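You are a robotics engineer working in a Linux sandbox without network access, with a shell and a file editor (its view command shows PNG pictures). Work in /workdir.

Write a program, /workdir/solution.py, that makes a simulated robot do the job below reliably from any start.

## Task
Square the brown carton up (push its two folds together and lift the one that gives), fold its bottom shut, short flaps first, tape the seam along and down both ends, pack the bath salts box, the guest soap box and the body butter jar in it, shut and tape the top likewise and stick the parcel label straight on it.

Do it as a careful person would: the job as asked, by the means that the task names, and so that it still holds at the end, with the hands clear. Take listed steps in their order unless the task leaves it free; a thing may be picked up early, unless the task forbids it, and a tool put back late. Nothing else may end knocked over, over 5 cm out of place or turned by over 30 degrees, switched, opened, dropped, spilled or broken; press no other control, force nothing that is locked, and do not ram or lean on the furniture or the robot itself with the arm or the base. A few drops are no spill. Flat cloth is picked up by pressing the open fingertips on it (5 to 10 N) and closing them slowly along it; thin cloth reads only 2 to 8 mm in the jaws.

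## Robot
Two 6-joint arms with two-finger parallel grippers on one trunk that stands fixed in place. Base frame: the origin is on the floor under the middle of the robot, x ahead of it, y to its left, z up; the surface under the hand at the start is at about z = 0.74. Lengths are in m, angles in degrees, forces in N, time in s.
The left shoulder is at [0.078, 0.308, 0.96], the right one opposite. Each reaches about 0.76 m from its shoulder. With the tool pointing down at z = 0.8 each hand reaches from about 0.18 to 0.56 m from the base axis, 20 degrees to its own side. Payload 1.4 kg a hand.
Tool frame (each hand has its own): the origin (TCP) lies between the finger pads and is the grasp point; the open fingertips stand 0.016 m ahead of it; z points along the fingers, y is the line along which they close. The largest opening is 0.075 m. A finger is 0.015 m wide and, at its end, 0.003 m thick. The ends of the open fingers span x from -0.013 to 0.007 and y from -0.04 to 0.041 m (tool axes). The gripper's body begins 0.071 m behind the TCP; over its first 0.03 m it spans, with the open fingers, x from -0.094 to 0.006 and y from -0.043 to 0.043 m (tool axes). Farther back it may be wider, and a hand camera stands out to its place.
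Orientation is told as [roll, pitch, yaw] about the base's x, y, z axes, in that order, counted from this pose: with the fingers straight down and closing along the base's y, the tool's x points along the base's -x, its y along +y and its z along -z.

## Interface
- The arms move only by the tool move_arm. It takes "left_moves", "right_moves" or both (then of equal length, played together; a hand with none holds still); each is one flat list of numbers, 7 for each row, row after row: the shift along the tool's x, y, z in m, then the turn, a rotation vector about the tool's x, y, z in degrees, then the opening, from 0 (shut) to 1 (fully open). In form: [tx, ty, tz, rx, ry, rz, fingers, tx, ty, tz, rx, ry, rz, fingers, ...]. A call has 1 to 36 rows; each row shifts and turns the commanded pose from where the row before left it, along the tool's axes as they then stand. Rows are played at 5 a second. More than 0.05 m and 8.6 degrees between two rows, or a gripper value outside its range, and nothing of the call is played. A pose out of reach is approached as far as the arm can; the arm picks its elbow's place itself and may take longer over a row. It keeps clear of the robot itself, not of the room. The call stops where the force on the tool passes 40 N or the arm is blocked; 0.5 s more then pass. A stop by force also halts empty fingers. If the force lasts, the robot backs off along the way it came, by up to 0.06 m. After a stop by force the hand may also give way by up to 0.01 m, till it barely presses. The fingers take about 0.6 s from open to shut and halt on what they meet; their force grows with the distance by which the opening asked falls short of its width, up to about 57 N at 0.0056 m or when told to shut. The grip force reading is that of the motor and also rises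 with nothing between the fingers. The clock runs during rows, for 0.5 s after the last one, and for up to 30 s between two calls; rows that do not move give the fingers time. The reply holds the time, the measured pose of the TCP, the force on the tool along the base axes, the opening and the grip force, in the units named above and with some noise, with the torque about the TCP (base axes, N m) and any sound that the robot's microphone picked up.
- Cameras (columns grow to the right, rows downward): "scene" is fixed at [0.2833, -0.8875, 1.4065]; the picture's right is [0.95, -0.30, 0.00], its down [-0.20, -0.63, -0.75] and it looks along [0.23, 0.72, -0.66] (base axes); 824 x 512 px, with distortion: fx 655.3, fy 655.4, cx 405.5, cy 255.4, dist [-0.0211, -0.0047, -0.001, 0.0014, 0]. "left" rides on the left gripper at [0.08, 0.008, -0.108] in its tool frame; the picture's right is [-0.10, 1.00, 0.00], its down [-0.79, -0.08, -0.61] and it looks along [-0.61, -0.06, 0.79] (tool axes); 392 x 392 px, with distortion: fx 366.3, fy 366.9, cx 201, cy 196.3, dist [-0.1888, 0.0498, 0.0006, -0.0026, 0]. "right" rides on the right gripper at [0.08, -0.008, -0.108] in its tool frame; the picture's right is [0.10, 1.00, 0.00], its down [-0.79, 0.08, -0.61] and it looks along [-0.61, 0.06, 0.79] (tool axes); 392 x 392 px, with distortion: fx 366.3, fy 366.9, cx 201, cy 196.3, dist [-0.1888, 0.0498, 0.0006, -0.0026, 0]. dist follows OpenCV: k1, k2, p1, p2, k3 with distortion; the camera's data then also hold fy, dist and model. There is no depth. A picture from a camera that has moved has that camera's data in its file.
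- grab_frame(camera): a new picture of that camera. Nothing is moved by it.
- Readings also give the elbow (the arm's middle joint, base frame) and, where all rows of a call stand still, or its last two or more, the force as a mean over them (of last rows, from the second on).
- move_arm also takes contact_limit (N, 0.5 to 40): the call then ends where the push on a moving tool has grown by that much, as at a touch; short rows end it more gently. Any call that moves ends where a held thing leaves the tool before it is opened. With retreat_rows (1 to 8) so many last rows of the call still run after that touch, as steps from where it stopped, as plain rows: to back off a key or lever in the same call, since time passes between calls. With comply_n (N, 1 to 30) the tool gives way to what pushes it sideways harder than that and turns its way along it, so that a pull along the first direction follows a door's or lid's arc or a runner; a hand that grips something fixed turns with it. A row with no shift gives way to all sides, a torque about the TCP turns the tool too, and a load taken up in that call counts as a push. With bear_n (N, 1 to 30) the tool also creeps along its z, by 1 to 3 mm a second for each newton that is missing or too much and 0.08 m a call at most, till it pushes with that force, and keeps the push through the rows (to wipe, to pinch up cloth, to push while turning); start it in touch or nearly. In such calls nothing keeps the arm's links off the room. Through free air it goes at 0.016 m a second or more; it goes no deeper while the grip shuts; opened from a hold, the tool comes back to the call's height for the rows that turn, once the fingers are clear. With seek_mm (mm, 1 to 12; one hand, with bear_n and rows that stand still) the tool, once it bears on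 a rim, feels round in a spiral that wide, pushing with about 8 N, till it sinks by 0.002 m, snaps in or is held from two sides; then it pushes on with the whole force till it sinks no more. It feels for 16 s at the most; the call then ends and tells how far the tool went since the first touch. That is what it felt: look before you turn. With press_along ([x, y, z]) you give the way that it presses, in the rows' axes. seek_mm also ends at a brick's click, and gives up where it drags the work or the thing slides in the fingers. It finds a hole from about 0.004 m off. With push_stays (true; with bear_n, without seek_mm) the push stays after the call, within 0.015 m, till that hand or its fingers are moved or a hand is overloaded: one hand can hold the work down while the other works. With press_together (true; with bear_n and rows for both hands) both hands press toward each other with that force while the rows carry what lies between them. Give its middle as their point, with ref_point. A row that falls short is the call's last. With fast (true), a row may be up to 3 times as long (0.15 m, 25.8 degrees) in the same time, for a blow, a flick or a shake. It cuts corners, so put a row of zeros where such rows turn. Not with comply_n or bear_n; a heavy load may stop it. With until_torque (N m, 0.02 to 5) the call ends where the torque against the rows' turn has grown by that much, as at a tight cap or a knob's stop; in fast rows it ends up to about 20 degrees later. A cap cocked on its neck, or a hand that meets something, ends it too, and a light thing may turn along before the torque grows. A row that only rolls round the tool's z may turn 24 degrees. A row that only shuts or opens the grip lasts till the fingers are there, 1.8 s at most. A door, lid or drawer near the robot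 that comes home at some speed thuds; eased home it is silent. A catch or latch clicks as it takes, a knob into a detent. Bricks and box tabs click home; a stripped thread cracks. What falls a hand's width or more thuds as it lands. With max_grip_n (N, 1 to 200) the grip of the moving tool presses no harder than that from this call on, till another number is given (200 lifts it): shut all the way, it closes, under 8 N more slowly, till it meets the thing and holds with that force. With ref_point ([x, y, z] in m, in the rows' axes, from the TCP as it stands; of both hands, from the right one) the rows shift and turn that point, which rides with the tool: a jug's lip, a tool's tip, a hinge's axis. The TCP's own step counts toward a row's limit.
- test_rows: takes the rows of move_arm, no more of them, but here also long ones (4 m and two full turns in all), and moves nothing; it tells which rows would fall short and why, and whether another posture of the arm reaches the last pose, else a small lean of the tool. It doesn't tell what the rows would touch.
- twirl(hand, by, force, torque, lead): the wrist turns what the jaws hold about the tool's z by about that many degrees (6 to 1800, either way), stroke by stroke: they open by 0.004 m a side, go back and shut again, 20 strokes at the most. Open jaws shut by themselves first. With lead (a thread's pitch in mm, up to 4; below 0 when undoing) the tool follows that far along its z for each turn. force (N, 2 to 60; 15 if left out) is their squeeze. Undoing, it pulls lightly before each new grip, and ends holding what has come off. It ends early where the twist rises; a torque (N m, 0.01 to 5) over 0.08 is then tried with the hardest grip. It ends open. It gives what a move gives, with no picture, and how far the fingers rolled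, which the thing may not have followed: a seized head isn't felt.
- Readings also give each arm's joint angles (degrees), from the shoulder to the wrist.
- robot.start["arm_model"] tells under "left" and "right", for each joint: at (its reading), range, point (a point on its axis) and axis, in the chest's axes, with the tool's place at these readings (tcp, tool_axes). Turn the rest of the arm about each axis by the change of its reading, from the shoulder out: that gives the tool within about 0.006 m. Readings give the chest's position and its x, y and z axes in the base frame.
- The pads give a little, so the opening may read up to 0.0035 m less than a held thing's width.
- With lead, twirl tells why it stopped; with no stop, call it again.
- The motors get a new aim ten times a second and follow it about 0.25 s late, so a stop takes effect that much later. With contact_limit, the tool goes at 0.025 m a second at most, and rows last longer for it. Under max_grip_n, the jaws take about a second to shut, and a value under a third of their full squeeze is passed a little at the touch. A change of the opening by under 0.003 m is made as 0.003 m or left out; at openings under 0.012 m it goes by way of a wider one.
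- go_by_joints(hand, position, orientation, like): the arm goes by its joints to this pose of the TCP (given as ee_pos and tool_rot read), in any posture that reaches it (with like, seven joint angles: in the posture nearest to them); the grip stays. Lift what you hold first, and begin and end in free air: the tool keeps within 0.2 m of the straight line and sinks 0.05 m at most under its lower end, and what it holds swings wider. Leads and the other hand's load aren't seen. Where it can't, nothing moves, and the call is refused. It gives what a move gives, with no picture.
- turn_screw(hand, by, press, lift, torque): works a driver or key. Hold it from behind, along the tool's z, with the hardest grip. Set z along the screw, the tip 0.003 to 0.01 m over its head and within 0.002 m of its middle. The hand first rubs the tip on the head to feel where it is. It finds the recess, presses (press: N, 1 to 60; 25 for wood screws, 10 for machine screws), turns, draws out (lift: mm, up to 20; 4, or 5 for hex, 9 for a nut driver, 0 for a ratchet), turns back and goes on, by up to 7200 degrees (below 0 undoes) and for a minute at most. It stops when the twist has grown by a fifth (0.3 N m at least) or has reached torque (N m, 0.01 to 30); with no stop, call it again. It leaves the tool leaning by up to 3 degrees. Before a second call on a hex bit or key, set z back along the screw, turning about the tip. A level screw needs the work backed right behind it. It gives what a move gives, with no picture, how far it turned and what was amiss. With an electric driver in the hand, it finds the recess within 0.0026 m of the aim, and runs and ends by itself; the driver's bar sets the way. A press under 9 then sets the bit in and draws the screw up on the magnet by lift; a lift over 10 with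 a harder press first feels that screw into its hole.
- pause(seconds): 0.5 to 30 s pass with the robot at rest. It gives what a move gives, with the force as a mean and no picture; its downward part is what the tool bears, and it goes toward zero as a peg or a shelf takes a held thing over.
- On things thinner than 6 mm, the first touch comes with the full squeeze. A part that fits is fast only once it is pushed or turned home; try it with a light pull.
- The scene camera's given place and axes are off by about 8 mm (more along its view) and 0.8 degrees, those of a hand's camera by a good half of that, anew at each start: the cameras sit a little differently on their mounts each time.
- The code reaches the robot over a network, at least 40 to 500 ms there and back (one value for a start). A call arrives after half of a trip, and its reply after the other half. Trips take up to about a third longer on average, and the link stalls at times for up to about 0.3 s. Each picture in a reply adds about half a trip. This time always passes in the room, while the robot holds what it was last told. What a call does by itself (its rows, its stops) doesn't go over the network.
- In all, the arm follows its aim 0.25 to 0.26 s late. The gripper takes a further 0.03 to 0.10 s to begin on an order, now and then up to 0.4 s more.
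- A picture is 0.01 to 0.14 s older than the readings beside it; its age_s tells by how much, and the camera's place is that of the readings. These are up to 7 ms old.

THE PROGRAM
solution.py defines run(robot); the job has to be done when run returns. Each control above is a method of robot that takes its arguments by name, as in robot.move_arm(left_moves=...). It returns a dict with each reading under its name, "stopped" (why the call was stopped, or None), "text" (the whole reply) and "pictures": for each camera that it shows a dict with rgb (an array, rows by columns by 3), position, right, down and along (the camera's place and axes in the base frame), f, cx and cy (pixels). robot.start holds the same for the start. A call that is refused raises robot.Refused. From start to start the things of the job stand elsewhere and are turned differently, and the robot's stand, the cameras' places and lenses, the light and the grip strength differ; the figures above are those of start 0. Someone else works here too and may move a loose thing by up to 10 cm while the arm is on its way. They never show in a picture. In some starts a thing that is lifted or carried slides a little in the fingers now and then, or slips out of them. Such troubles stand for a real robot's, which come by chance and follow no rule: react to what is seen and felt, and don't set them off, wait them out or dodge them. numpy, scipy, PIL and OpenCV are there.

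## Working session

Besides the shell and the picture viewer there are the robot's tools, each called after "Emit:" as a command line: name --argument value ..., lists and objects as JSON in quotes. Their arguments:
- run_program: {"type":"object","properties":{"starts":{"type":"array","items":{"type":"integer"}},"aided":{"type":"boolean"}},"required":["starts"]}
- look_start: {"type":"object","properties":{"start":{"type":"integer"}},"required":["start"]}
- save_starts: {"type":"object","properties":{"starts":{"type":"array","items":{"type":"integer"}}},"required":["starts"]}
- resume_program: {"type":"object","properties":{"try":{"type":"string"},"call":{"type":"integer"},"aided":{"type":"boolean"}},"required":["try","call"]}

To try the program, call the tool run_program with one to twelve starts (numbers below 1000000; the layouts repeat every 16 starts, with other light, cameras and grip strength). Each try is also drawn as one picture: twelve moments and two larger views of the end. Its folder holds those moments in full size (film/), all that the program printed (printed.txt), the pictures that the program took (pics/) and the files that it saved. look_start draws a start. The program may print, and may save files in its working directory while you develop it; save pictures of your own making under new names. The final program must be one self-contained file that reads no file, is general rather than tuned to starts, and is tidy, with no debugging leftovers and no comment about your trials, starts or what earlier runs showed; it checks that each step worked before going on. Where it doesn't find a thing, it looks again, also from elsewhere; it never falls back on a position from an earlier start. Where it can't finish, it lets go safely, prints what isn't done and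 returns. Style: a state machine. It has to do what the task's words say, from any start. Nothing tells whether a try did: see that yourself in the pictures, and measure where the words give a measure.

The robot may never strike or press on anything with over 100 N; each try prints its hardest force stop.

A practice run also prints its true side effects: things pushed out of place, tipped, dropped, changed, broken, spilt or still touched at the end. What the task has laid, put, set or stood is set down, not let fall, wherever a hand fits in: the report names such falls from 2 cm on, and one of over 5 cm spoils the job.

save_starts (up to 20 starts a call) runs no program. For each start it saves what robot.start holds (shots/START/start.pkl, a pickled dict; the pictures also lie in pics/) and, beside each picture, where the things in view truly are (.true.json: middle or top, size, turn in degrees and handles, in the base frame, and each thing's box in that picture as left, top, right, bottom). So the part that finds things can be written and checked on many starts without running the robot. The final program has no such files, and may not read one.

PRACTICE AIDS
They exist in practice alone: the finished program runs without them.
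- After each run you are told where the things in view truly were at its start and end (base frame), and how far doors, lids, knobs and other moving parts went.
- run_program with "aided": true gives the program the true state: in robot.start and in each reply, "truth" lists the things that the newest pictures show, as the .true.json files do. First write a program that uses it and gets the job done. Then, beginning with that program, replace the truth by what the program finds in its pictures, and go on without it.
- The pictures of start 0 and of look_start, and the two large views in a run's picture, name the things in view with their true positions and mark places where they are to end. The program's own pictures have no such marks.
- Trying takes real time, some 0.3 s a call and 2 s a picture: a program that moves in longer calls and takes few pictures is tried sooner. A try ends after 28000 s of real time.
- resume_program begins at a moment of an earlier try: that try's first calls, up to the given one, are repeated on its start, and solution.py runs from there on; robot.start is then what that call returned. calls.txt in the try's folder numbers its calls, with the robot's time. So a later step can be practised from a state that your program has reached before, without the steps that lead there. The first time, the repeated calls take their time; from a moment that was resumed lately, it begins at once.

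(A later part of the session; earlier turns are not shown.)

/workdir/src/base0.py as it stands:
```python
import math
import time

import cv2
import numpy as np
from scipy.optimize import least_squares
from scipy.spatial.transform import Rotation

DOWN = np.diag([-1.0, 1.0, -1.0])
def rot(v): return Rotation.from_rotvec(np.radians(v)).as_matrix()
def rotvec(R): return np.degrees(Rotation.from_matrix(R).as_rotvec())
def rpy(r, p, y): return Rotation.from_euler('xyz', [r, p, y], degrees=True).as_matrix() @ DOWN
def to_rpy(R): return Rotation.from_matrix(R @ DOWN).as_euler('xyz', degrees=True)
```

```bash
cd /workdir; cat > mont.py <<'EOF'
#!/usr/bin/env python3
"""mont.py out cols scale files... : montage with labels"""
import sys,os
from PIL import Image,ImageDraw
out,cols,sc=sys.argv[1],int(sys.argv[2]),float(sys.argv[3]); fs=sys.argv[4:]
ims=[Image.open(f).convert('RGB') for f in fs]
H=int(max(i.height for i in ims)*sc)
ims=[i.resize((int(i.width*H/i.height),H),Image.LANCZOS) for i in ims]
rows=[list(range(k,min(k+cols,len(ims)))) for k in range(0,len(ims),cols)]
W=max(sum(ims[k].width for k in r) for r in rows)
M=Image.new('RGB',(W,H*len(rows)))
for y,r in enumerate(rows):
    x=0
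    for k in r:
        M.paste(ims[k],(x,y*H)); d=ImageDraw.Draw(M); d.rectangle((x,y*H,x+90,y*H+12),fill='black'); d.text((x+2,y*H),os.path.basename(fs[k])[:-4],fill='yellow'); x+=ims[k].width
M.save(out)
EOF
chmod +x mont.py; ./mont.py v/a.png 4 1 runs/003_start5/pics/*right.png; python3 -c "
from PIL import Image
a=Image.open('shots/5/pics/000_scene.png').crop((430,350,650,500)).resize((880,600),Image.LANCZOS)
b=Image.open('shots/8/pics/000_scene.png').crop((510,362,730,512)).resize((880,600),Image.LANCZOS)
M=Image.new('RGB',(1760,600));M.paste(a,(0,0));M.paste(b,(880,0));M.save('v/b.png')"; grep -h -o '{"name": "blue tape[^}]*}' shots/*/pics/*.true.json;  grep -h -o '{"name": "carton leaf[^}]*}' shots/*/pics/*.true.json
```

```text
{"name": "blue tape gun", "centre": [0.541, -0.62, 0.769], "size": [0.307, 0.125, 0.058], "yaw": 0.0, "tilt": 0, "foot_top_z": [0.74, 0.798], "handles": [[0.447, -0.637, 0.769]]}
{"name": "blue tape gun", "centre": [0.541, -0.62, 0.769], "size": [0.307, 0.125, 0.058], "yaw": 0.0, "tilt": 0, "foot_top_z": [0.74, 0.798], "handles": [[0.447, -0.637, 0.769]]}
{"name": "blue tape gun", "centre": [0.541, -0.62, 0.769], "size": [0.307, 0.125, 0.058], "yaw": 0.0, "tilt": 0, "foot_top_z": [0.74, 0.798], "handles": [[0.447, -0.637, 0.769]], "box": [444, 157, 564, 230]}
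{"name": "blue tape gun", "centre": [0.459, -0.489, 0.769], "size": [0.307, 0.125, 0.058], "yaw": -1.0, "tilt": 0, "foot_top_z": [0.74, 0.798], "handles": [[0.366, -0.504, 0.769]]}
{"name": "blue tape gun", "centre": [0.459, -0.489, 0.769], "size": [0.307, 0.125, 0.058], "yaw": -1.0, "tilt": 0, "foot_top_z": [0.74, 0.798], "handles": [[0.366, -0.504, 0.769]]}
{"name": "blue tape gun", "centre": [0.459, -0.489, 0.769], "size": [0.307, 0.125, 0.058], "yaw": -1.0, "tilt": 0, "foot_top_z": [0.74, 0.798], "handles": [[0.366, -0.504, 0.769]], "box": [450, 93, 523, 140]}
{"name": "carton leaflet", "centre": [0.77, -0.24, 0.873], "size": [0.42, 0.193, 0.265], "yaw": -90.0, "tilt": 0, "foot_top_z": [0.74, 1.005]}
{"name": "carton leaflet", "centre": [0.77, -0.24, 0.873], "size": [0.42, 0.193, 0.265], "yaw": -90.0, "tilt": 0, "foot_top_z": [0.74, 1.005], "box": [-10, 272, 284, 406]}
{"name": "carton leaflet", "centre": [0.77, -0.24, 0.873], "size": [0.42, 0.193, 0.265], "yaw": -90.0, "tilt": 0, "foot_top_z": [0.74, 1.005], "box": [231, 9, 401, 207]}
```

View /workdir/v/b.png

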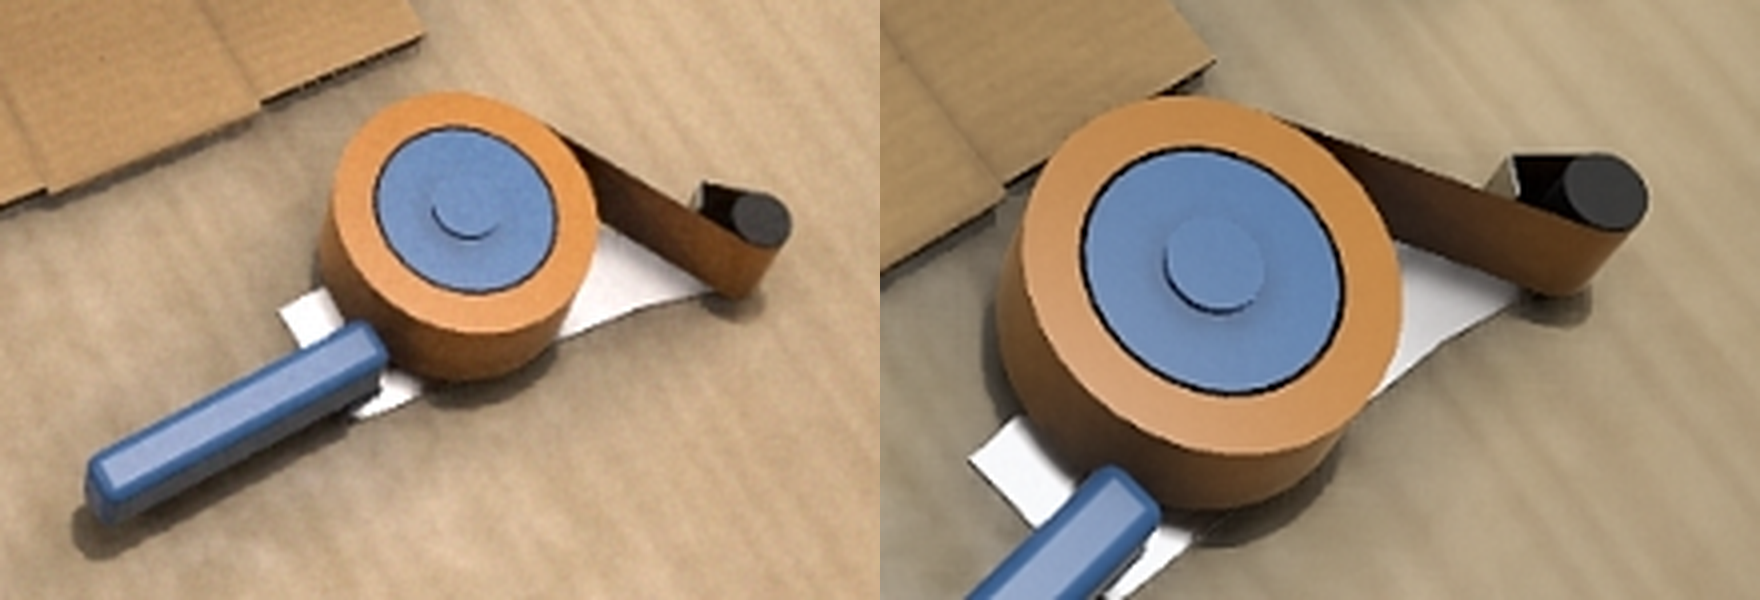

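```bash
cd /workdir; cat > src/k0.py <<'EOF'
UPPER, FORE, FORE_BEND, WRIST, SHOULDER_OUT, SHOULDER_Z = 0.264, 0.2522, 13.76, 0.074, 0.02, 0.96
TCP_FROM_WRIST = np.array([0.044, 0.0, 0.1665])
LIMITS = np.array([[-148, 173], [-88, 118], [2, 175], [-88, 88], [2, 178], [-118, 118]], float)
def unit(v):
    v = np.asarray(v, float); return v / np.linalg.norm(v)
def joints_for(side, p, R):
    """six joint angles or None"""
    s = 1 if side == 'left' else -1
    w = np.asarray(p) - R @ TCP_FROM_WRIST - [0.06, 0.3 * s, SHOULDER_Z]
    az = math.atan2(w[1], w[0])
    out = np.array([math.cos(az), math.sin(az), 0]); lat = np.array([-out[1], out[0], 0])
    z = R[:, 2]
    pitch = math.atan2(z @ out, z[2]) % (2 * math.pi)
    swing = math.degrees(math.asin(np.clip(z @ lat, -1, 1)))
    r = w @ out - SHOULDER_OUT - WRIST * math.sin(pitch); h = w[2] - WRIST * math.cos(pitch)
    c = (r * r + h * h - UPPER ** 2 - FORE ** 2) / (2 * UPPER * FORE)
    if abs(c) > 1: return None
    bend = math.acos(c)
    sh = math.atan2(r, h) - math.atan2(FORE * math.sin(bend), UPPER + FORE * c)
    q2 = math.degrees(sh); q3 = math.degrees(bend) + FORE_BEND
    y0 = unit(lat - z * (z @ lat)); x0 = np.cross(y0, z)
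    roll = math.degrees(math.atan2(R[:, 0] @ y0, R[:, 0] @ x0))
    return np.array([-s * math.degrees(az), q2, q3, math.degrees(pitch) - q2 - q3, 90 + s * swing, -s * roll])
def margin(side, p, R):
    q = joints_for(side, p, R)
    if q is None: return -99.0
    m = np.minimum(q - LIMITS[:, 0], LIMITS[:, 1] - q); m[2] = min(q[2] - FORE_BEND - 8, 175 - q[2])
    return float(m.min())
EOF
cat src/base0.py src/k0.py > lib0.py; python3 -c "
from lib0 import *
import pickle
np.set_printoptions(precision=4,suppress=True)
for s in (0,5,6):
  d=pickle.load(open(f'shots/{s}/start.pkl','rb'))
  for h in ('left','right'):
    print(h,joints_for(h,d[h+'_ee_pos'],rpy(*d[h+'_tool_rot'])).round(1),d[h+'_joint angles'])
    m=d['arm_model'][h]; P=np.array(m['point']);A=np.array(m['axis']);R=np.array(m['tool_axes']).T
    W=P[6]+A[6]*((P[5]-P[6])@A[6]); print('   tcp-W',R.T@(m['tcp']-W),np.linalg.norm(W-P[4]))
print(joints_for('right',[0.4368, -0.3162, 0.9366],rpy(24.7, -13.7, -61.1)), [-9.9, 5.6, 0.0, 112.7, 34.2, 84.6, 49.5])
"
```

```text
left [-22.5   5.8 103.7  71.1  90.4 -22. ] [-22.5, 5.8, 0.0, 103.7, 71.0, 90.4, -22.0]
   tcp-W [0.044  0.     0.1663] 0.07403637969566913
right [11.4  7.3 88.8 83.5 90.4 10.9] [11.4, 7.2, 0.0, 89.0, 83.5, 90.4, 10.9]
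   tcp-W [0.0439 0.     0.1663] 0.07403539914386384
left [-27.7   5.4  90.8  84.2  90.5 -27.2] [-27.7, 5.3, 0.0, 90.9, 84.2, 90.5, -27.3]
   tcp-W [0.044  0.0001 0.1663] 0.07401987696357659
right [25.5  6.4 92.  81.2 89.6 25. ] [25.5, 6.3, 0.0, 92.1, 81.2, 89.6, 25.0]
   tcp-W [ 0.044  -0.0001  0.1663] 0.07399847157410369
left [32.7 18.5 87.4 73.6 89.6 32.1] [32.7, 18.5, 0.0, 87.4, 73.5, 89.6, 32.1]
   tcp-W [ 0.044  -0.      0.1663] 0.07394451790884018
right [16.5 13.9 93.4 72.2 89.6 15.9] [16.5, 13.9, 0.0, 93.5, 72.2, 89.6, 16.0]
   tcp-W [ 0.044  -0.      0.1663] 0.07409452335681169
[ -9.9295   5.5864 112.6752  34.1898  84.5841  49.4859] [-9.9, 5.6, 0.0, 112.7, 34.2, 84.6, 49.5]
```

```bash
cd /workdir; sed -i 's/0.1665/0.1663/' src/k0.py; cat > src/m0.py <<'EOF'
np.set_printoptions(precision=4, suppress=True, linewidth=200)
class Arm:
    def __init__(s, side, r):
        s.side = side; s.read(r); s.cp, s.cR = s.p.copy(), s.R.copy(); s.g = 1.0 if s.width > 0.07 else (0.0 if r[side+'_grip_force'] > 5 else s.width / 0.075)
    def read(s, r):
        h = s.side
        if h + '_ee_pos' not in r: return
        s.p = np.array(r[h + '_ee_pos']); s.R = rpy(*r[h + '_tool_rot']); s.f = np.array(r[h + '_wrist_force'])
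        s.tq = np.array(r[h + '_torque']); s.width = r[h + '_gripper_width']; s.gf = r[h + '_grip_force']; s.q = r[h + '_joint angles']
    def __repr__(s):
        return f'{s.side[0].upper()} p{s.p} e{((s.p-s.cp)*1000).round(0)} rpy{to_rpy(s.R).round(0)} eR{rotvec(s.R@s.cR.T).round(1)} f{s.f} w{s.width} gf{s.gf}'
class Bot:
    def __init__(s, robot):
        s.robot = robot; r = robot.start; s.last = r; s.n = 0
        s.L, s.R = Arm('left', r), Arm('right', r); s.truth = {}
        s.take(r)
    def take(s, r):
        s.L.read(r); s.R.read(r); s.last = r
        for t in r.get('truth', []): s.truth[t['name']] = t
        return r
    def grab(s, cam):
        s.n += 1
        return s.take(s.robot.grab_frame(camera=cam))['pictures'][cam]
    def go(s, L=None, R=None, step=0.035, ang=7, quiet=False, **kw):
        """L, R: lists of (p, R, g) way points; None keeps"""
        jobs = [(a, list(w) if isinstance(w, list) else [w]) for a, w in ((s.L, L), (s.R, R)) if w is not None]
        poses = {a.side: [(a.cp, a.cR, a.g)] for a, _ in jobs}
        for k in range(len(jobs[0][1])):
            n = 1; ends = {}
            for a, w in jobs:
                p0, R0, g0 = poses[a.side][-1]; e = tuple(w[k]) + (None,) * (3 - len(w[k]))
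                e = (p0 if e[0] is None else np.array(e[0], float), R0 if e[1] is None else e[1], g0 if e[2] is None else e[2]); ends[a.side] = e
                n = max(n, math.ceil(np.linalg.norm(e[0] - p0) / step), math.ceil(np.linalg.norm(rotvec(R0.T @ e[1])) / ang))
            for a, w in jobs:
                p0, R0, g0 = poses[a.side][-1]; p1, R1, g1 = ends[a.side]; rv = rotvec(R0.T @ R1)
                poses[a.side] += [(p0 + (p1 - p0) * i / n, R0 @ rot(rv * i / n), g1) for i in range(1, n + 1)]
        N = len(poses[jobs[0][0].side]) - 1
        for a, _ in jobs:
            m = min(margin(a.side, p, R_) for p, R_, g in poses[a.side][1:])
            if m < 1: print('  !! margin', a.side, m)
        for i0 in range(0, N, 36):
            args = {}
            for a, _ in jobs:
                P = poses[a.side]; rows = []
                for i in range(i0, min(N, i0 + 36)):
                    rows += [*(P[i][1].T @ (P[i + 1][0] - P[i][0])), *rotvec(P[i][1].T @ P[i + 1][1]), P[i + 1][2]]
                args[a.side + '_moves'] = [float(x) for x in rows]
            s.n += 1
            r = s.take(s.robot.move_arm(**args, **kw))
            short = 'out of reach' in r['text']
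            for a, _ in jobs:
                a.cp, a.cR, a.g = poses[a.side][min(N, i0 + 36)]
            if not quiet:
                extra = [l for l in r['text'].split('\n') if not l.startswith(('time', 'left_', 'right_', 'chest', 'left joints', 'right joints'))]
                print(f'#{s.n} t{r["time"]}', *[a for a, _ in jobs], r['stopped'] or '', extra or '')
            if r['stopped'] or short:
                for a, _ in jobs: a.cp, a.cR = a.p.copy(), a.R.copy()
                return False
        return True
    def carton(s):
        T = s.truth
        out = []
        for n, t in T.items():
            if n.startswith('brown carton ') and 'now' in t: out.append(f"{''.join(w[0] for w in n.split()[2:])}={t['now']:.0f}")
        c = T.get('brown carton', {})
        print('   carton', c.get('centre'), c.get('yaw'), c.get('tilt'), ' '.join(sorted(out)))
def aim(z, y=None, x=None):
    """tool axes from finger direction and a closing direction (or the tool's x)"""
    z = unit(z)
    if y is None: y = np.cross(z, x)
    y = unit(np.asarray(y, float) - z * (z @ y)); return np.column_stack([np.cross(y, z), y, z])
EOF
cat > b.sh <<'EOF'
#!/bin/bash
cd /workdir; cat src/base0.py src/k0.py src/m0.py "$@" > solution.py; python3 -m py_compile solution.py
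EOF
chmod +x b.sh; cat src/base0.py src/k0.py src/m0.py > lib0.py
cat > exp/e2.py <<'EOF'
def run(robot):
    b=Bot(robot)
    for i in range(3): b.go(R=(None,))
    for tgt,o in [([0.42,-0.5,0.95],(0,0,0)),([0.50,-0.56,0.88],(0,0,0)),([0.53,-0.56,0.83],(0,-10,0)),([0.5,-0.56,0.85],(0,15,0)),([0.40,-0.58,0.85],(0,15,0)),([0.56,-0.52,0.84],(0,-35,0)),([0.60,-0.52,0.83],(-30,-35,0)),([0.56,-0.45,0.84],(0,-20,-60))]:
        b.go(R=(tgt,rpy(*o)))
        b.go(R=(None,))
        b.grab('right')
    print(b.truth.get('blue tape gun'))
EOF
./b.sh exp/e2.py
```

```text
(no output)
```

Emit:
run_program --starts '[5]' --aided true

```text
start 5: the program ran to its end; ended at 21 s after 27 calls; force stops 0; side effects: none; picture: runs/004_start5/film.png
truly, at the start (base frame, m): brown carton middle [0.511, -0.173, 0.742], turned -94.0 degrees; bath salts box middle [0.54, 0.1, 0.763], turned -90.0 degrees; brown carton inside top [0.466, -0.17, 0.828], turned -94.0 degrees; guest soap box middle [0.445, 0.142, 0.759], turned -90.0 degrees; body butter jar middle [0.445, 0.045, 0.764], turned -90.0 degrees; parcel label middle [0.684, 0.07, 0.815], turned -90.0 degrees; brown carton left bottom flap middle [0.424, -0.132, 0.749], turned to 0.0 degrees (shut 90.0, open 0.0); brown carton front bottom flap middle [0.417, -0.166, 0.742], turned to 0.0 degrees (shut 90.0, open 0.0); brown carton back bottom flap middle [0.406, -0.336, 0.752], turned to 0.0 degrees (shut 90.0, open 0.0); brown carton left wall middle [0.513, -0.138, 0.749], turned to 2.0 degrees (shut 90.0, open 0.0); brown carton right bottom flap middle [0.408, -0.371, 0.745], turned to -0.0 degrees (shut 90.0, open 0.0); brown carton back wall middle [0.5, -0.342, 0.752], turned to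 178.0 degrees (shut 90.0, open 0.0); brown carton right wall middle [0.497, -0.377, 0.745], turned to 2.0 degrees (shut 90.0, open 0.0); brown carton left top flap middle [0.603, -0.144, 0.749], turned to 0.0 degrees (shut 90.0, open 0.0); brown carton front top flap middle [0.605, -0.179, 0.742], turned to 0.0 degrees (shut 90.0, open 0.0); toiletries tray middle [0.49, 0.1, 0.745], turned -90.0 degrees
truly, at the end (base frame, m): bath salts box middle [0.54, 0.1, 0.763], turned -90.0 degrees; guest soap box middle [0.445, 0.142, 0.759], turned -90.0 degrees; body butter jar middle [0.445, 0.045, 0.764], turned -90.0 degrees; parcel label middle [0.684, 0.07, 0.815], turned -90.0 degrees; brown carton right top flap middle [0.587, -0.383, 0.745], turned to -0.0 degrees (shut 90.0, open 0.0); brown carton right wall middle [0.497, -0.377, 0.745], turned to 2.0 degrees (shut 90.0, open 0.0); blue tape gun middle [0.541, -0.57, 0.769], turned 0.0 degrees; brown carton back top flap middle [0.593, -0.348, 0.752], turned to 0.0 degrees (shut 90.0, open 0.0); brown carton back wall middle [0.5, -0.342, 0.752], turned to 178.0 degrees (shut 90.0, open 0.0); brown carton right bottom flap middle [0.408, -0.371, 0.745], turned to -0.0 degrees (shut 90.0, open 0.0); brown carton back bottom flap middle [0.406, -0.336, 0.752], turned to 0.0 degrees (shut 90.0, open 0.0); brown carton front top flap middle [0.605, -0.179, 0.742], turned to 0.0 degrees (shut 90.0, open 0.0); brown carton left top flap middle [0.603, -0.144, 0.749], turned to 0.0 degrees (shut 90.0, open 0.0); brown carton left wall middle [0.513, -0.138, 0.749], turned to 2.0 degrees (shut 90.0, open 0.0); carton leaflet middle [0.82, -0.24, 0.873], turned -90.0 degrees; brown carton front bottom flap middle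 [0.417, -0.166, 0.742], turned to 0.0 degrees (shut 90.0, open 0.0)
truly, parts that move: brown carton left bottom flap turns from 90 (shut) to 0 (open) degrees: 0 at the start, 0 to 0 on the way, 0 at the end; brown carton front bottom flap turns from 90 (shut) to 0 (open) degrees: 0 at the start, 0 to 0 on the way, 0 at the end; brown carton back bottom flap turns from 90 (shut) to 0 (open) degrees: 0 at the start, 0 to 0 on the way, 0 at the end; brown carton left wall turns from 90 (shut) to 0 (open) degrees: 2 at the start, 2 to 2 on the way, 2 at the end; brown carton right bottom flap turns from 90 (shut) to 0 (open) degrees: -0 at the start, -0 to -0 on the way, -0 at the end; brown carton back wall turns from 90 (shut) to 0 (open) degrees: 178 at the start, 178 to 178 on the way, 178 at the end; brown carton right wall turns from 90 (shut) to 0 (open) degrees: 2 at the start, 2 to 2 on the way, 2 at the end; brown carton left top flap turns from 90 (shut) to 0 (open) degrees: 0 at the start, 0 to 0 on the way, 0 at the end
 0.018 m and 0.0 degrees)']
  !! margin right 0.610049826477649
#8 t7.6 R p[ 0.4485 -0.5217  0.9245] e[-1.  1. -1.] rpy[-1. -1. -0.] eR[0.2 0.5 0. ] f[-0.8  0.3  1.7] w0.075 gf0.1  
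  !! margin right -99.0
#10 t8.8 R p[ 0.4898 -0.5399  0.8606] e[-40.  20.  31.] rpy[ 0. -4. -0.] eR[ 0.4  5.6 -0.4] f[ 3.8 -0.7 -1.5] w0.075 gf0.0  ['right hand out of reach, approached as far as the arm can: row 3 (row 3: joint 4 at its end (1 is at the shoulder); short by 0.019 m and 1.0 degrees)']
  !! margin right -3.7061652105711627
#11 t9.6 R p[ 0.493  -0.5418  0.8617] e[ 3. -2.  1.] rpy[-0. -5. -0.] eR[-0.5 -0.9  0.1] f[ 3.6 -2.2 -1.4] w0.075 gf0.0  
  !! margin right -99.0
#13 t10.4 R p[ 0.4912 -0.5412  0.8598] e[-9. 19. 10.] rpy[ 0. -5. -1.] eR[  0.1 -19.8  -0.5] f[ 6.3 -2.4 -1.9] w0.075 gf0.1  ['right hand out of reach, approached as far as the arm can: row 1 (row 1: joint 4 at its end (1 is at the shoulder); short by 0.008 m and 6.0 degrees)']
  !! margin right -2.5640287262975985
#14 t11.2 R p[ 0.4913 -0.5413  0.8598] e[ 0. -0.  0.] rpy[ 0. -5. -1.] eR[-0.  -0.1 -0. ] f[ 4.6 -1.9 -1.7] w0.075 gf0.0  
  !! margin right -99.0
#16 t12.3 R p[ 0.4528 -0.5577  0.8562] e[53. 22.  6.] rpy[0. 2. 0.] eR[ -0.  -12.6  -0. ] f[-7.5  4.8 -0.6] w0.075 gf0.0  ['right hand out of reach, approached as far as the arm can: row 2 (row 2: joint 4 at its end (1 is at the shoulder); short by 0.02 m and 5.0 degrees)']
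  !! margin right 0.26083767939181257
#17 t13.0 R p[ 0.4524 -0.5585  0.8574] e[-0. -1.  1.] rpy[-0.  2.  0.] eR[-0.2 -0.   0.1] f[-7.3  4.3 -1.1] w0.075 gf0.1  
#19 t14.9 R p[ 0.5448 -0.5188  0.8302] e[-15.   1. -10.] rpy[  0. -31.   1.] eR[0.1 3.8 0.9] f[ 6.3 -4.  -1.9] w0.075 gf0.0  
#20 t15.6 R p[ 0.5531 -0.5211  0.8339] e[-7. -1. -6.] rpy[ -1. -33.   1.] eR[-0.5  1.6  0.7] f[ 1.  -0.7 -2.5] w0.075 gf0.1  
#22 t17.3 R p[ 0.595  -0.5164  0.8286] e[-5.  4. -1.] rpy[-29. -34.   1.] eR[1.2 1.4 2.2] f[-8.7  2.9  2. ] w0.075 gf0.1  
#23 t18.0 R p[ 0.595  -0.5194  0.8301] e[-5.  1.  0.] rpy[-30. -34.   1.] eR[0.2 1.2 1.1] f[-9.6  1.7  0.9] w0.075 gf0.1  
#25 t20.3 R p[ 0.5614 -0.4549  0.8431] e[ 1. -5.  3.] rpy[ -1. -21. -58.] eR[-1.6 -0.   2.1] f[-10.8   1.9  -0.3] w0.075 gf0.1  
#26 t21.1 R p[ 0.5585 -0.4522  0.8419] e[-2. -2.  2.] rpy[ -1. -20. -59.] eR[-0.8  0.3  1. ] f[ 4.4 -0.2  1.4] w0.075 gf0.1  
{'name': 'blue tape gun', 'centre': [0.541, -0.57, 0.769], 'size': [0.307, 0.125, 0.058], 'yaw': 0.0, 'tilt': 0, 'foot_top_z': [0.74, 0.798], 'handles': [[0.447, -0.587, 0.769]]}
```

```bash
cd /workdir; ./mont.py v/a.png 4 1.1 $(ls runs/004_start5/pics/*right.png | tail -8)
```

```text
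(no output)
```

View /workdir/v/a.png

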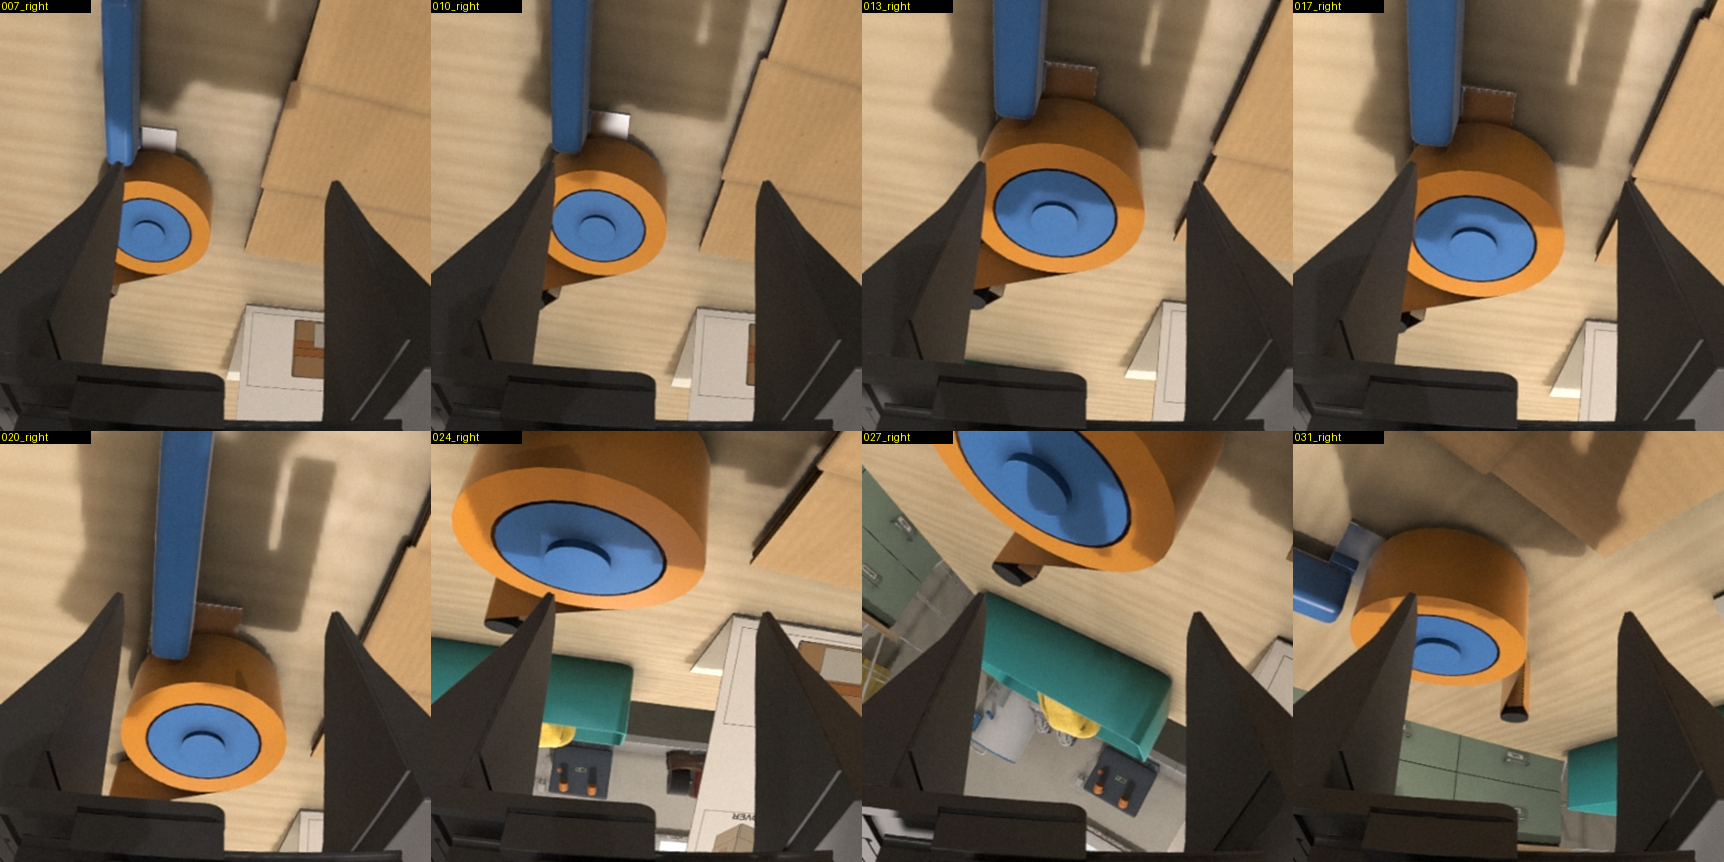

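```bash
cd /workdir; cat >> src/m0.py <<'EOF'
import builtins
def print(*a):
    with open('log.txt', 'a') as f: builtins.print(*a, file=f)
EOF
cat > exp/e3.py <<'EOF'
def run(robot):
    b=Bot(robot)
    for g in (0,1):
      for r in (0,-50,-100,50,100):
        R=rpy(0,-90,0)@rot([0,0,r])
        w=np.array([0.25,-0.56,1.12])
        b.go(R=(w+R@TCP_FROM_WRIST,R,g))
        b.go(R=(None,))
        b.grab('scene')
EOF
./b.sh exp/e3.py
```

```text
(no output)
```

Emit:
run_program --starts '[0]'

```text
start 0: the program ran to its end; ended at 48 s after 30 calls; force stops 0; side effects: none; picture: runs/005_start0/film.png
truly, at the start (base frame, m): brown carton middle [0.499, -0.241, 0.742], turned -100.0 degrees; bath salts box middle [0.547, 0.049, 0.763], turned -89.0 degrees; brown carton inside top [0.455, -0.234, 0.828], turned -100.0 degrees; guest soap box middle [0.452, 0.089, 0.759], turned -89.0 degrees; body butter jar middle [0.454, -0.008, 0.764], turned -89.0 degrees; parcel label middle [0.674, 0.067, 0.815], turned -96.0 degrees; brown carton front bottom flap middle [0.406, -0.225, 0.742], turned to 0.0 degrees (shut 90.0, open 0.0); brown carton left bottom flap middle [0.417, -0.191, 0.749], turned to 0.0 degrees (shut 90.0, open 0.0); brown carton back bottom flap middle [0.376, -0.392, 0.752], turned to 0.0 degrees (shut 90.0, open 0.0); brown carton left wall middle [0.505, -0.207, 0.749], turned to 2.0 degrees (shut 90.0, open 0.0); brown carton right bottom flap middle [0.374, -0.427, 0.745], turned to -0.0 degrees (shut 90.0, open 0.0); brown carton back wall middle [0.469, -0.409, 0.752], turned to 178.0 degrees (shut 90.0, open 0.0); brown carton right wall middle [0.462, -0.443, 0.745], turned to 2.0 degrees (shut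 90.0, open 0.0); brown carton left top flap middle [0.594, -0.223, 0.749], turned to 0.0 degrees (shut 90.0, open 0.0); brown carton front top flap middle [0.591, -0.258, 0.742], turned to 0.0 degrees (shut 90.0, open 0.0); brown carton back top flap middle [0.561, -0.425, 0.752], turned to 0.0 degrees (shut 90.0, open 0.0)
truly, at the end (base frame, m): guest soap box middle [0.452, 0.089, 0.759], turned -89.0 degrees; body butter jar middle [0.454, -0.008, 0.764], turned -89.0 degrees; parcel label middle [0.674, 0.067, 0.815], turned -96.0 degrees; brown carton right wall middle [0.462, -0.443, 0.745], turned to 2.0 degrees (shut 90.0, open 0.0); blue tape gun middle [0.512, -0.628, 0.769], turned 1.0 degrees; brown carton right bottom flap middle [0.374, -0.427, 0.745], turned to -0.0 degrees (shut 90.0, open 0.0); brown carton back wall middle [0.469, -0.409, 0.752], turned to 178.0 degrees (shut 90.0, open 0.0); brown carton back bottom flap middle [0.376, -0.392, 0.752], turned to 0.0 degrees (shut 90.0, open 0.0); brown carton right top flap middle [0.551, -0.459, 0.745], turned to -0.0 degrees (shut 90.0, open 0.0); brown carton back top flap middle [0.561, -0.425, 0.752], turned to 0.0 degrees (shut 90.0, open 0.0)
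truly, parts that move: brown carton front bottom flap turns from 90 (shut) to 0 (open) degrees: 0 at the start, 0 to 0 on the way, 0 at the end; brown carton left bottom flap turns from 90 (shut) to 0 (open) degrees: 0 at the start, 0 to 0 on the way, 0 at the end; brown carton back bottom flap turns from 90 (shut) to 0 (open) degrees: 0 at the start, 0 to 0 on the way, 0 at the end; brown carton left wall turns from 90 (shut) to 0 (open) degrees: 2 at the start, 2 to 2 on the way, 2 at the end; brown carton right bottom flap turns from 90 (shut) to 0 (open) degrees: -0 at the start, -0 to -0 on the way, -0 at the end; brown carton back wall turns from 90 (shut) to 0 (open) degrees: 178 at the start, 178 to 178 on the way, 178 at the end; brown carton right wall turns from 90 (shut) to 0 (open) degrees: 2 at the start, 2 to 2 on the way, 2 at the end; brown carton left top flap turns from 90 (shut) to 0 (open) degrees: 0 at the start, 0 to 0 on the way, 0 at the end
```

```bash
cd /workdir; cat runs/005_start0/log.txt | cut -c1-200 | head -8; ./mont.py v/a.png 3 0.7 $(ls runs/005_start0/pics/*scene.png | sed -n '2p;3p;4p;5p;6p;9p')
```

```text
#1 t3.3 R p[ 0.4135 -0.5596  1.0654] e[ -3.   0. -11.] rpy[ 26. -87. -27.] eR[ 1.3  2.5 -1.1] f[0.5 0.2 3.3] w0.0 gf43.0  
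#2 t4.3 R p[ 0.4153 -0.5596  1.0759] e[-1.  0. -0.] rpy[-23. -90.  22.] eR[-0.1  0.2 -0.5] f[0.  0.8 2.6] w0.0 gf43.3  
#4 t7.2 R p[ 0.4151 -0.5929  1.0906] e[-1.  1. -1.] rpy[-90. -42.  90.] eR[ 1.8  0.1 -0.3] f[ 2.3 -2.1  0.6] w0.0 gf43.3  
#5 t8.2 R p[ 0.4153 -0.5935  1.0911] e[-1.  0. -1.] rpy[-90. -41.  90.] eR[ 0.6  0.2 -0.3] f[ 0.7 -2.   0.7] w0.0 gf43.3  
#7 t11.2 R p[ 0.4156 -0.6018  1.1236] e[-1.  2. -4.] rpy[-90.   8.  90.] eR[ 2.   0.3 -0. ] f[-2.8  3.4  0.2] w0.0 gf43.1  
#8 t12.3 R p[ 0.4157 -0.6018  1.1247] e[-1.  2. -3.] rpy[-90.   9.  90.] eR[ 0.8  0.3 -0.1] f[-1.3  2.   1.5] w0.0 gf43.1  
#10 t18.1 R p[ 0.4161 -0.527   1.0896] e[-0. -1. -2.] rpy[ 90. -41. -90.] eR[-0.9  0.3 -0.3] f[-0.4  1.   2.5] w0.0 gf43.0  
#11 t19.1 R p[ 0.416  -0.5265  1.0912] e[-0. -0. -1.] rpy[ 90. -40. -90.] eR[-0.1  0.1 -0.3] f[-0.2 -0.4  2.2] w0.0 gf42.9  
```

View /workdir/v/a.png

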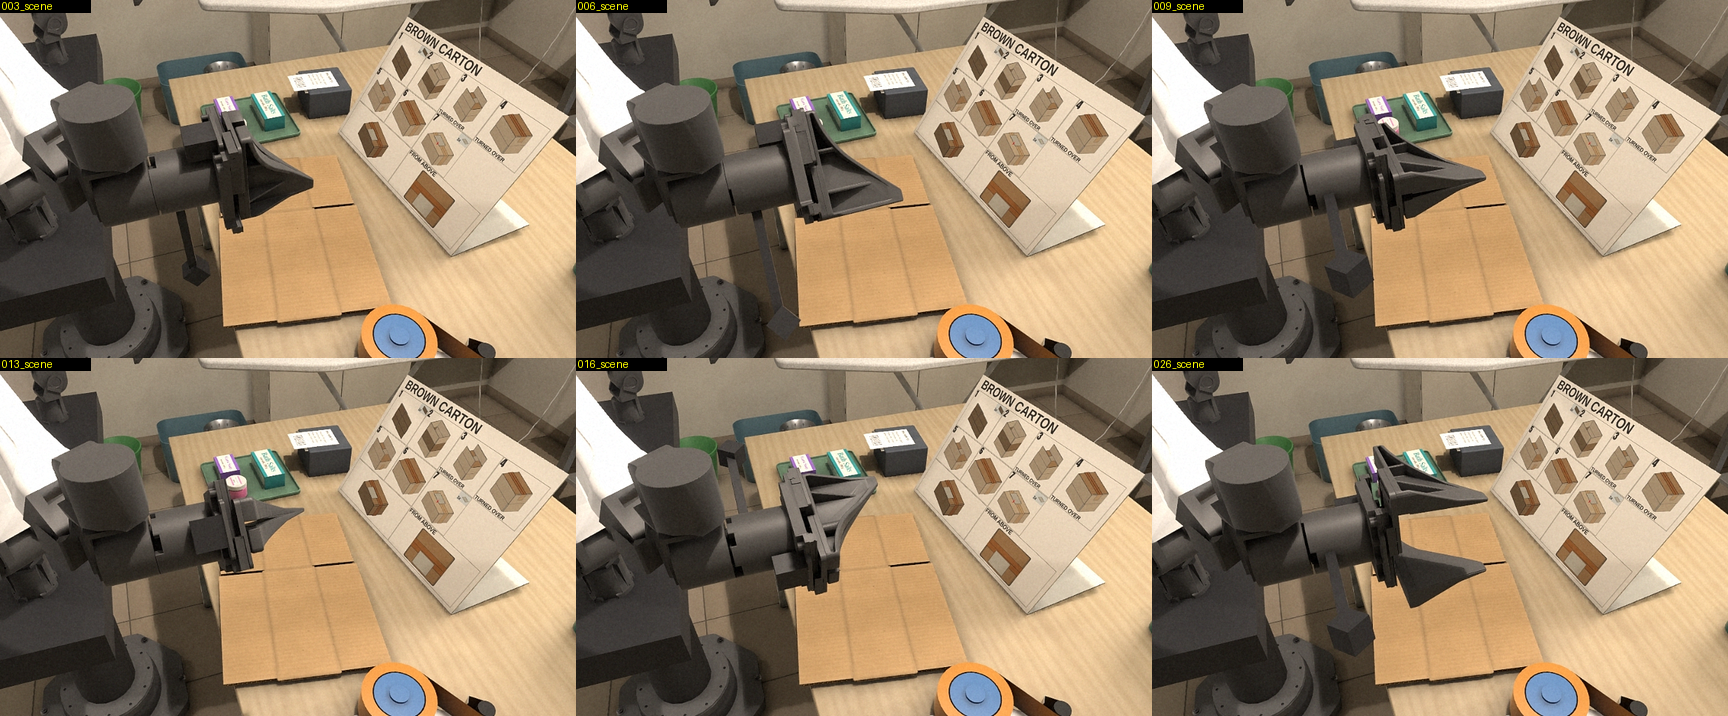

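```bash
cd /workdir; cat > tools.py <<'EOF'
from lib0 import *
import json,glob,os,pickle
from PIL import Image, ImageDraw
def load(f):
    c=json.load(open(f[:-4]+'.json')); c={k:(np.array(v) if isinstance(v,list) else v) for k,v in c.items()}
    c['rgb']=np.array(Image.open(f).convert('RGB')); return c
def proj(c,P):
    d=np.asarray(P,float)-c['position']; z=d@c['along']; x=d@c['right']/z; y=d@c['down']/z
    k1,k2,p1,p2,k3=c['dist']; r2=x*x+y*y; s=1+k1*r2+k2*r2*r2
    return np.stack([c['cx']+c['f']*(x*s+2*p1*x*y+p2*(r2+2*x*x)), c['cy']+c['fy']*(y*s+p1*(r2+2*y*y)+2*p2*x*y)],-1)
def rect(c,o,u,v,ur,vr,res=0.0004,grid=0.02):
    a=np.arange(ur[0],ur[1],res); b=np.arange(vr[0],vr[1],res)
    P=np.asarray(o)+a[None,:,None]*np.asarray(u)+b[:,None,None]*np.asarray(v)
    m=proj(c,P).astype(np.float32); im=cv2.remap(c['rgb'],m[...,0],m[...,1],cv2.INTER_CUBIC)
    if grid:
        for t in np.arange(math.ceil(ur[0]/grid),ur[1]/grid):
            x=int((t*grid-ur[0])/res); im[::4,min(x,im.shape[1]-1)]=(255,255,0) if t else (255,0,0); cv2.putText(im,f'{t*grid*100:.0f}',(x+2,12),0,0.4,(0,255,255))
        for t in np.arange(math.ceil(vr[0]/grid),vr[1]/grid):
            y=int((t*grid-vr[0])/res); im[min(y,im.shape[0]-1),::4]=(255,255,0) if t else (255,0,0); cv2.putText(im,f'{t*grid*100:.0f}',(2,y-2),0,0.4,(0,255,255))
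    return im
def save(im,f='v/a.png'): Image.fromarray(im).save(f)
EOF
python3 -c "
from tools import *
fs=sorted(glob.glob('runs/005_start0/pics/*scene.png'))
out=[]
for k,r,ax in ((2,-50,0),(3,-100,1),(8,-100,1),(4,50,1)):
    R=rpy(0,-90,0)@rot([0,0,r]); p=np.array([0.25,-0.56,1.12])+R@TCP_FROM_WRIST
    c=load(fs[k]); c['rgb']=(255*(c['rgb']/255.)**0.6).astype(np.uint8)
    out.append(rect(c,p,R[:,2],R[:,ax],(-0.23,0.04),(-0.11,0.11),res=0.0004))
save(np.vstack([np.hstack(out[:2]),np.hstack(out[2:])]))
"
```

```text
(no output)
```

View /workdir/v/a.png

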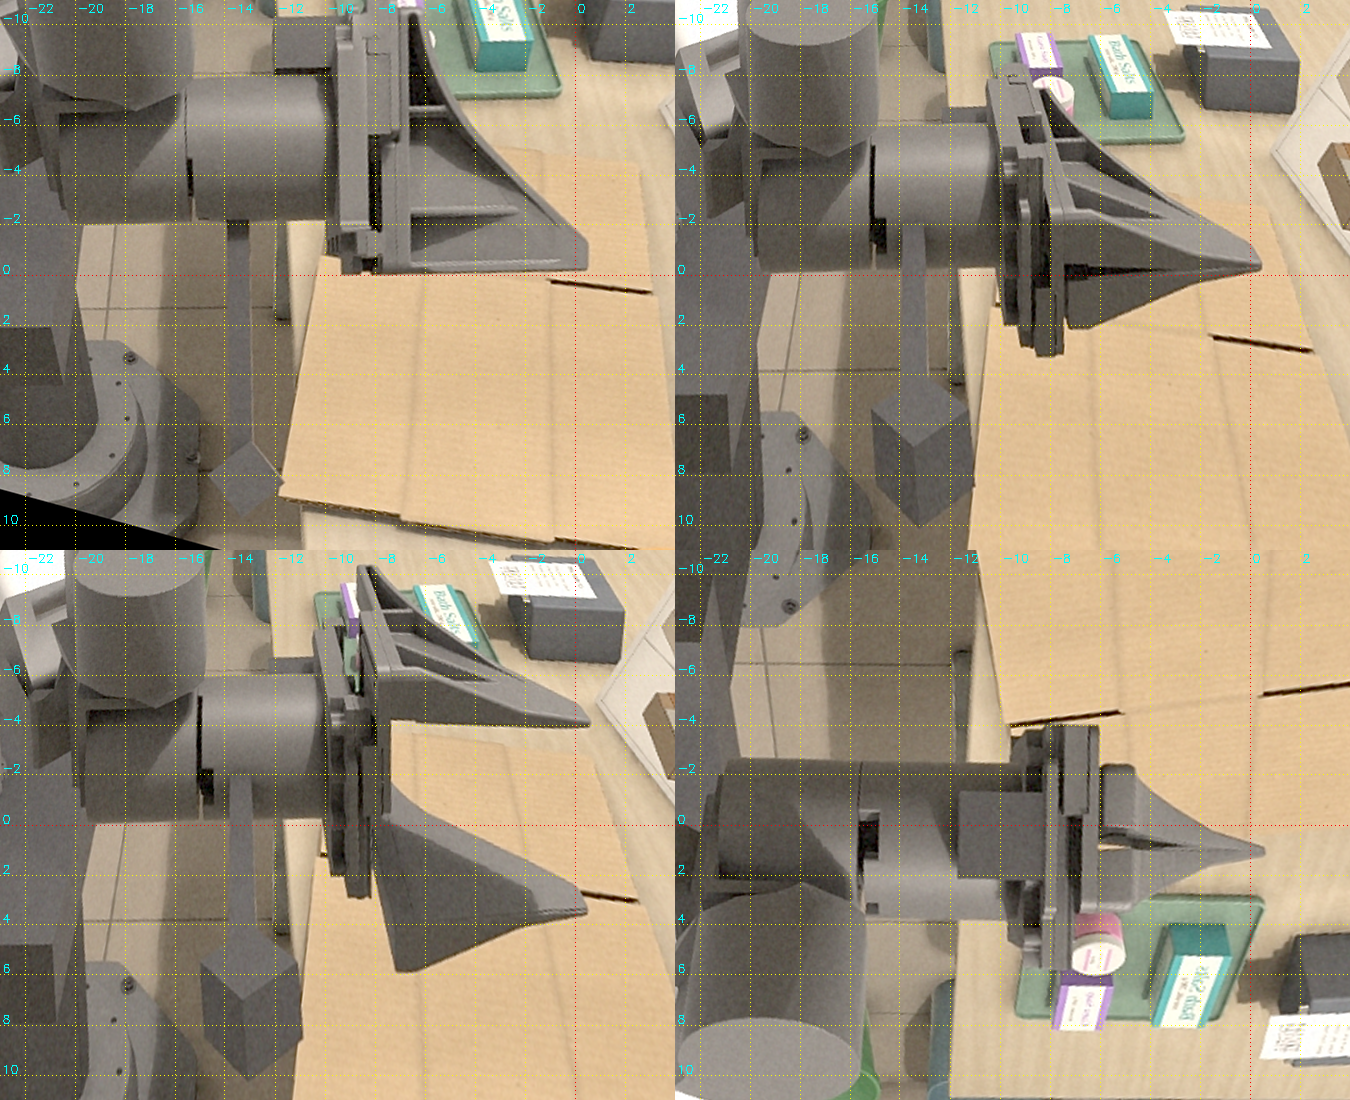

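```bash
cd /workdir; cat >> src/m0.py <<'EOF'
Z = np.array([0, 0, 1.0])
def tcp(tip, R, off=(0, 0, 0.016)): return np.asarray(tip, float) - R @ np.asarray(off, float)
def hv(deg): return np.array([math.cos(math.radians(deg)), math.sin(math.radians(deg)), 0])
def sind(a): return math.sin(math.radians(a))
def cosd(a): return math.cos(math.radians(a))
EOF
cat src/base0.py src/k0.py src/m0.py | grep -v -e '^import builtins' -e '^def print' -e "open('log.txt'" > lib0.py
cat > exp/e4.py <<'EOF'
def run(robot):
    b=Bot(robot)
    c=b.truth['brown carton']; u=hv(c['yaw']); v=np.cross(Z,u); O=np.array(c['centre'])-0.12*u; O[2]=0.74
    RL=aim(-Z+0.55*u+0.45*v,-u)
    RR=aim(-Z-0.15*u,x=-u)
    F=O+0.41*u; H=O+0.24*u
    pl=O-0.012*u
    b.go(L=(tcp(pl+0.15*Z,RL),RL,0),R=(tcp(F+0.015*u+0.12*Z,RR,(0.006,0,0.016)),RR,0.8))
    b.go(L=(tcp(pl+0.02*Z,RL),),R=(tcp(F+0.015*u+0.02*Z,RR,(0.006,0,0.016)),))
    b.go(L=(None,),R=(None,))
    b.grab('right');b.grab('left')
    b.go(L=(tcp(pl-0.002*Z,RL),),R=(tcp(F+0.015*u-0.001*Z,RR,(0.006,0,0.016)),),step=0.006)
    b.grab('scene');b.carton()
    b.go(R=(tcp(F-0.022*u+0.001*Z,RR,(0.006,0,0.016)),),step=0.006)
    b.grab('right');b.grab('left');b.grab('scene');b.carton()
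    for a in (10,20,35,50,70,90,105):
        R=aim(-Z-(0.15+a/200)*u,x=-u)
        b.go(R=(tcp(H-0.02*u+0.165*(cosd(a)*u+sind(a)*Z),R,(0.006,0,0.016)),R),step=0.01)
        b.grab('scene');b.carton()
    b.go(R=(b.R.cp+0.1*u,),step=0.01)
    b.grab('scene');b.carton()
    robot.pause(seconds=5)
    b.grab('scene');b.carton()
EOF
./b.sh exp/e4.py
```

```text
(no output)
```

Emit:
run_program --starts '[8]' --aided true

```text
start 8: the program ran to its end; ended at 38 s after 29 calls; force stops 1, the hardest at 40 N; side effects: none; picture: runs/006_start8/film.png
truly, at the start (base frame, m): brown carton middle [0.489, -0.187, 0.742], turned -89.0 degrees; bath salts box middle [0.554, 0.103, 0.763], turned -86.0 degrees; brown carton inside top [0.445, -0.187, 0.828], turned -89.0 degrees; guest soap box middle [0.457, 0.139, 0.759], turned -86.0 degrees; body butter jar middle [0.463, 0.042, 0.764], turned -86.0 degrees; parcel label middle [0.664, 0.054, 0.815], turned -90.0 degrees; brown carton left bottom flap middle [0.399, -0.153, 0.749], turned to 0.0 degrees (shut 90.0, open 0.0); brown carton front bottom flap middle [0.395, -0.188, 0.742], turned to 0.0 degrees (shut 90.0, open 0.0); brown carton left wall middle [0.488, -0.151, 0.749], turned to 2.0 degrees (shut 90.0, open 0.0); brown carton back bottom flap middle [0.398, -0.358, 0.752], turned to 0.0 degrees (shut 90.0, open 0.0); brown carton right bottom flap middle [0.403, -0.393, 0.745], turned to -0.0 degrees (shut 90.0, open 0.0); brown carton back wall middle [0.492, -0.356, 0.752], turned to 178.0 degrees (shut 90.0, open 0.0); brown carton left top flap middle [0.578, -0.15, 0.749], turned to 0.0 degrees (shut 90.0, open 0.0); brown carton front top flap middle [0.583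, -0.185, 0.742], turned to 0.0 degrees (shut 90.0, open 0.0); brown carton right wall middle [0.493, -0.392, 0.745], turned to 2.0 degrees (shut 90.0, open 0.0); brown carton back top flap middle [0.586, -0.355, 0.752], turned to 0.0 degrees (shut 90.0, open 0.0)
truly, at the end (base frame, m): brown carton middle [0.49, -0.185, 0.742], turned -90.0 degrees; bath salts box middle [0.554, 0.103, 0.763], turned -86.0 degrees; guest soap box middle [0.457, 0.139, 0.759], turned -86.0 degrees; body butter jar middle [0.463, 0.042, 0.764], turned -86.0 degrees; parcel label middle [0.664, 0.054, 0.815], turned -90.0 degrees; brown carton left wall middle [0.49, -0.15, 0.749], turned to 2.0 degrees (shut 90.0, open 0.0); brown carton left bottom flap middle [0.4, -0.151, 0.749], turned to 0.0 degrees (shut 90.0, open 0.0); brown carton left top flap middle [0.58, -0.15, 0.749], turned to 0.0 degrees (shut 90.0, open 0.0); toiletries tray middle [0.504, 0.1, 0.745], turned -86.0 degrees; brown carton back wall middle [0.491, -0.355, 0.752], turned to 178.0 degrees (shut 90.0, open 0.0); brown carton right wall middle [0.492, -0.391, 0.745], turned to 2.0 degrees (shut 90.0, open 0.0); brown carton front bottom flap middle [0.397, -0.186, 0.742], turned to 0.0 degrees (shut 90.0, open 0.0); brown carton front top flap middle [0.584, -0.185, 0.742], turned to 0.0 degrees (shut 90.0, open 0.0); brown carton back bottom flap middle [0.398, -0.356, 0.752], turned to 0.0 degrees (shut 90.0, open 0.0); brown carton back top flap middle [0.585, -0.355, 0.752], turned to 0.0 degrees (shut 90.0, open 0.0); brown carton right bottom flap middle [0.402, -0.391, 0.745], turned to 0.2 degrees (shut 90.0, open 0.0)
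truly, parts that move: brown carton left bottom flap turns from 90 (shut) to 0 (open) degrees: 0 at the start, 0 to 0 on the way, 0 at the end; brown carton front bottom flap turns from 90 (shut) to 0 (open) degrees: 0 at the start, 0 to 0 on the way, 0 at the end; brown carton left wall turns from 90 (shut) to 0 (open) degrees: 2 at the start, 2 to 2 on the way, 2 at the end; brown carton back bottom flap turns from 90 (shut) to 0 (open) degrees: 0 at the start, 0 to 0 on the way, 0 at the end; brown carton right bottom flap turns from 90 (shut) to 0 (open) degrees: -0 at the start, -0 to 0.2 on the way, 0.2 at the end; brown carton back wall turns from 90 (shut) to 0 (open) degrees: 178 at the start, 178 to 178 on the way, 178 at the end; brown carton left top flap turns from 90 (shut) to 0 (open) degrees: 0 at the start, 0 to 0 on the way, 0 at the end; brown carton front top flap turns from 90 (shut) to 0 (open) degrees: 0 at the start, 0 to 0 on the way, 0 at the end
```

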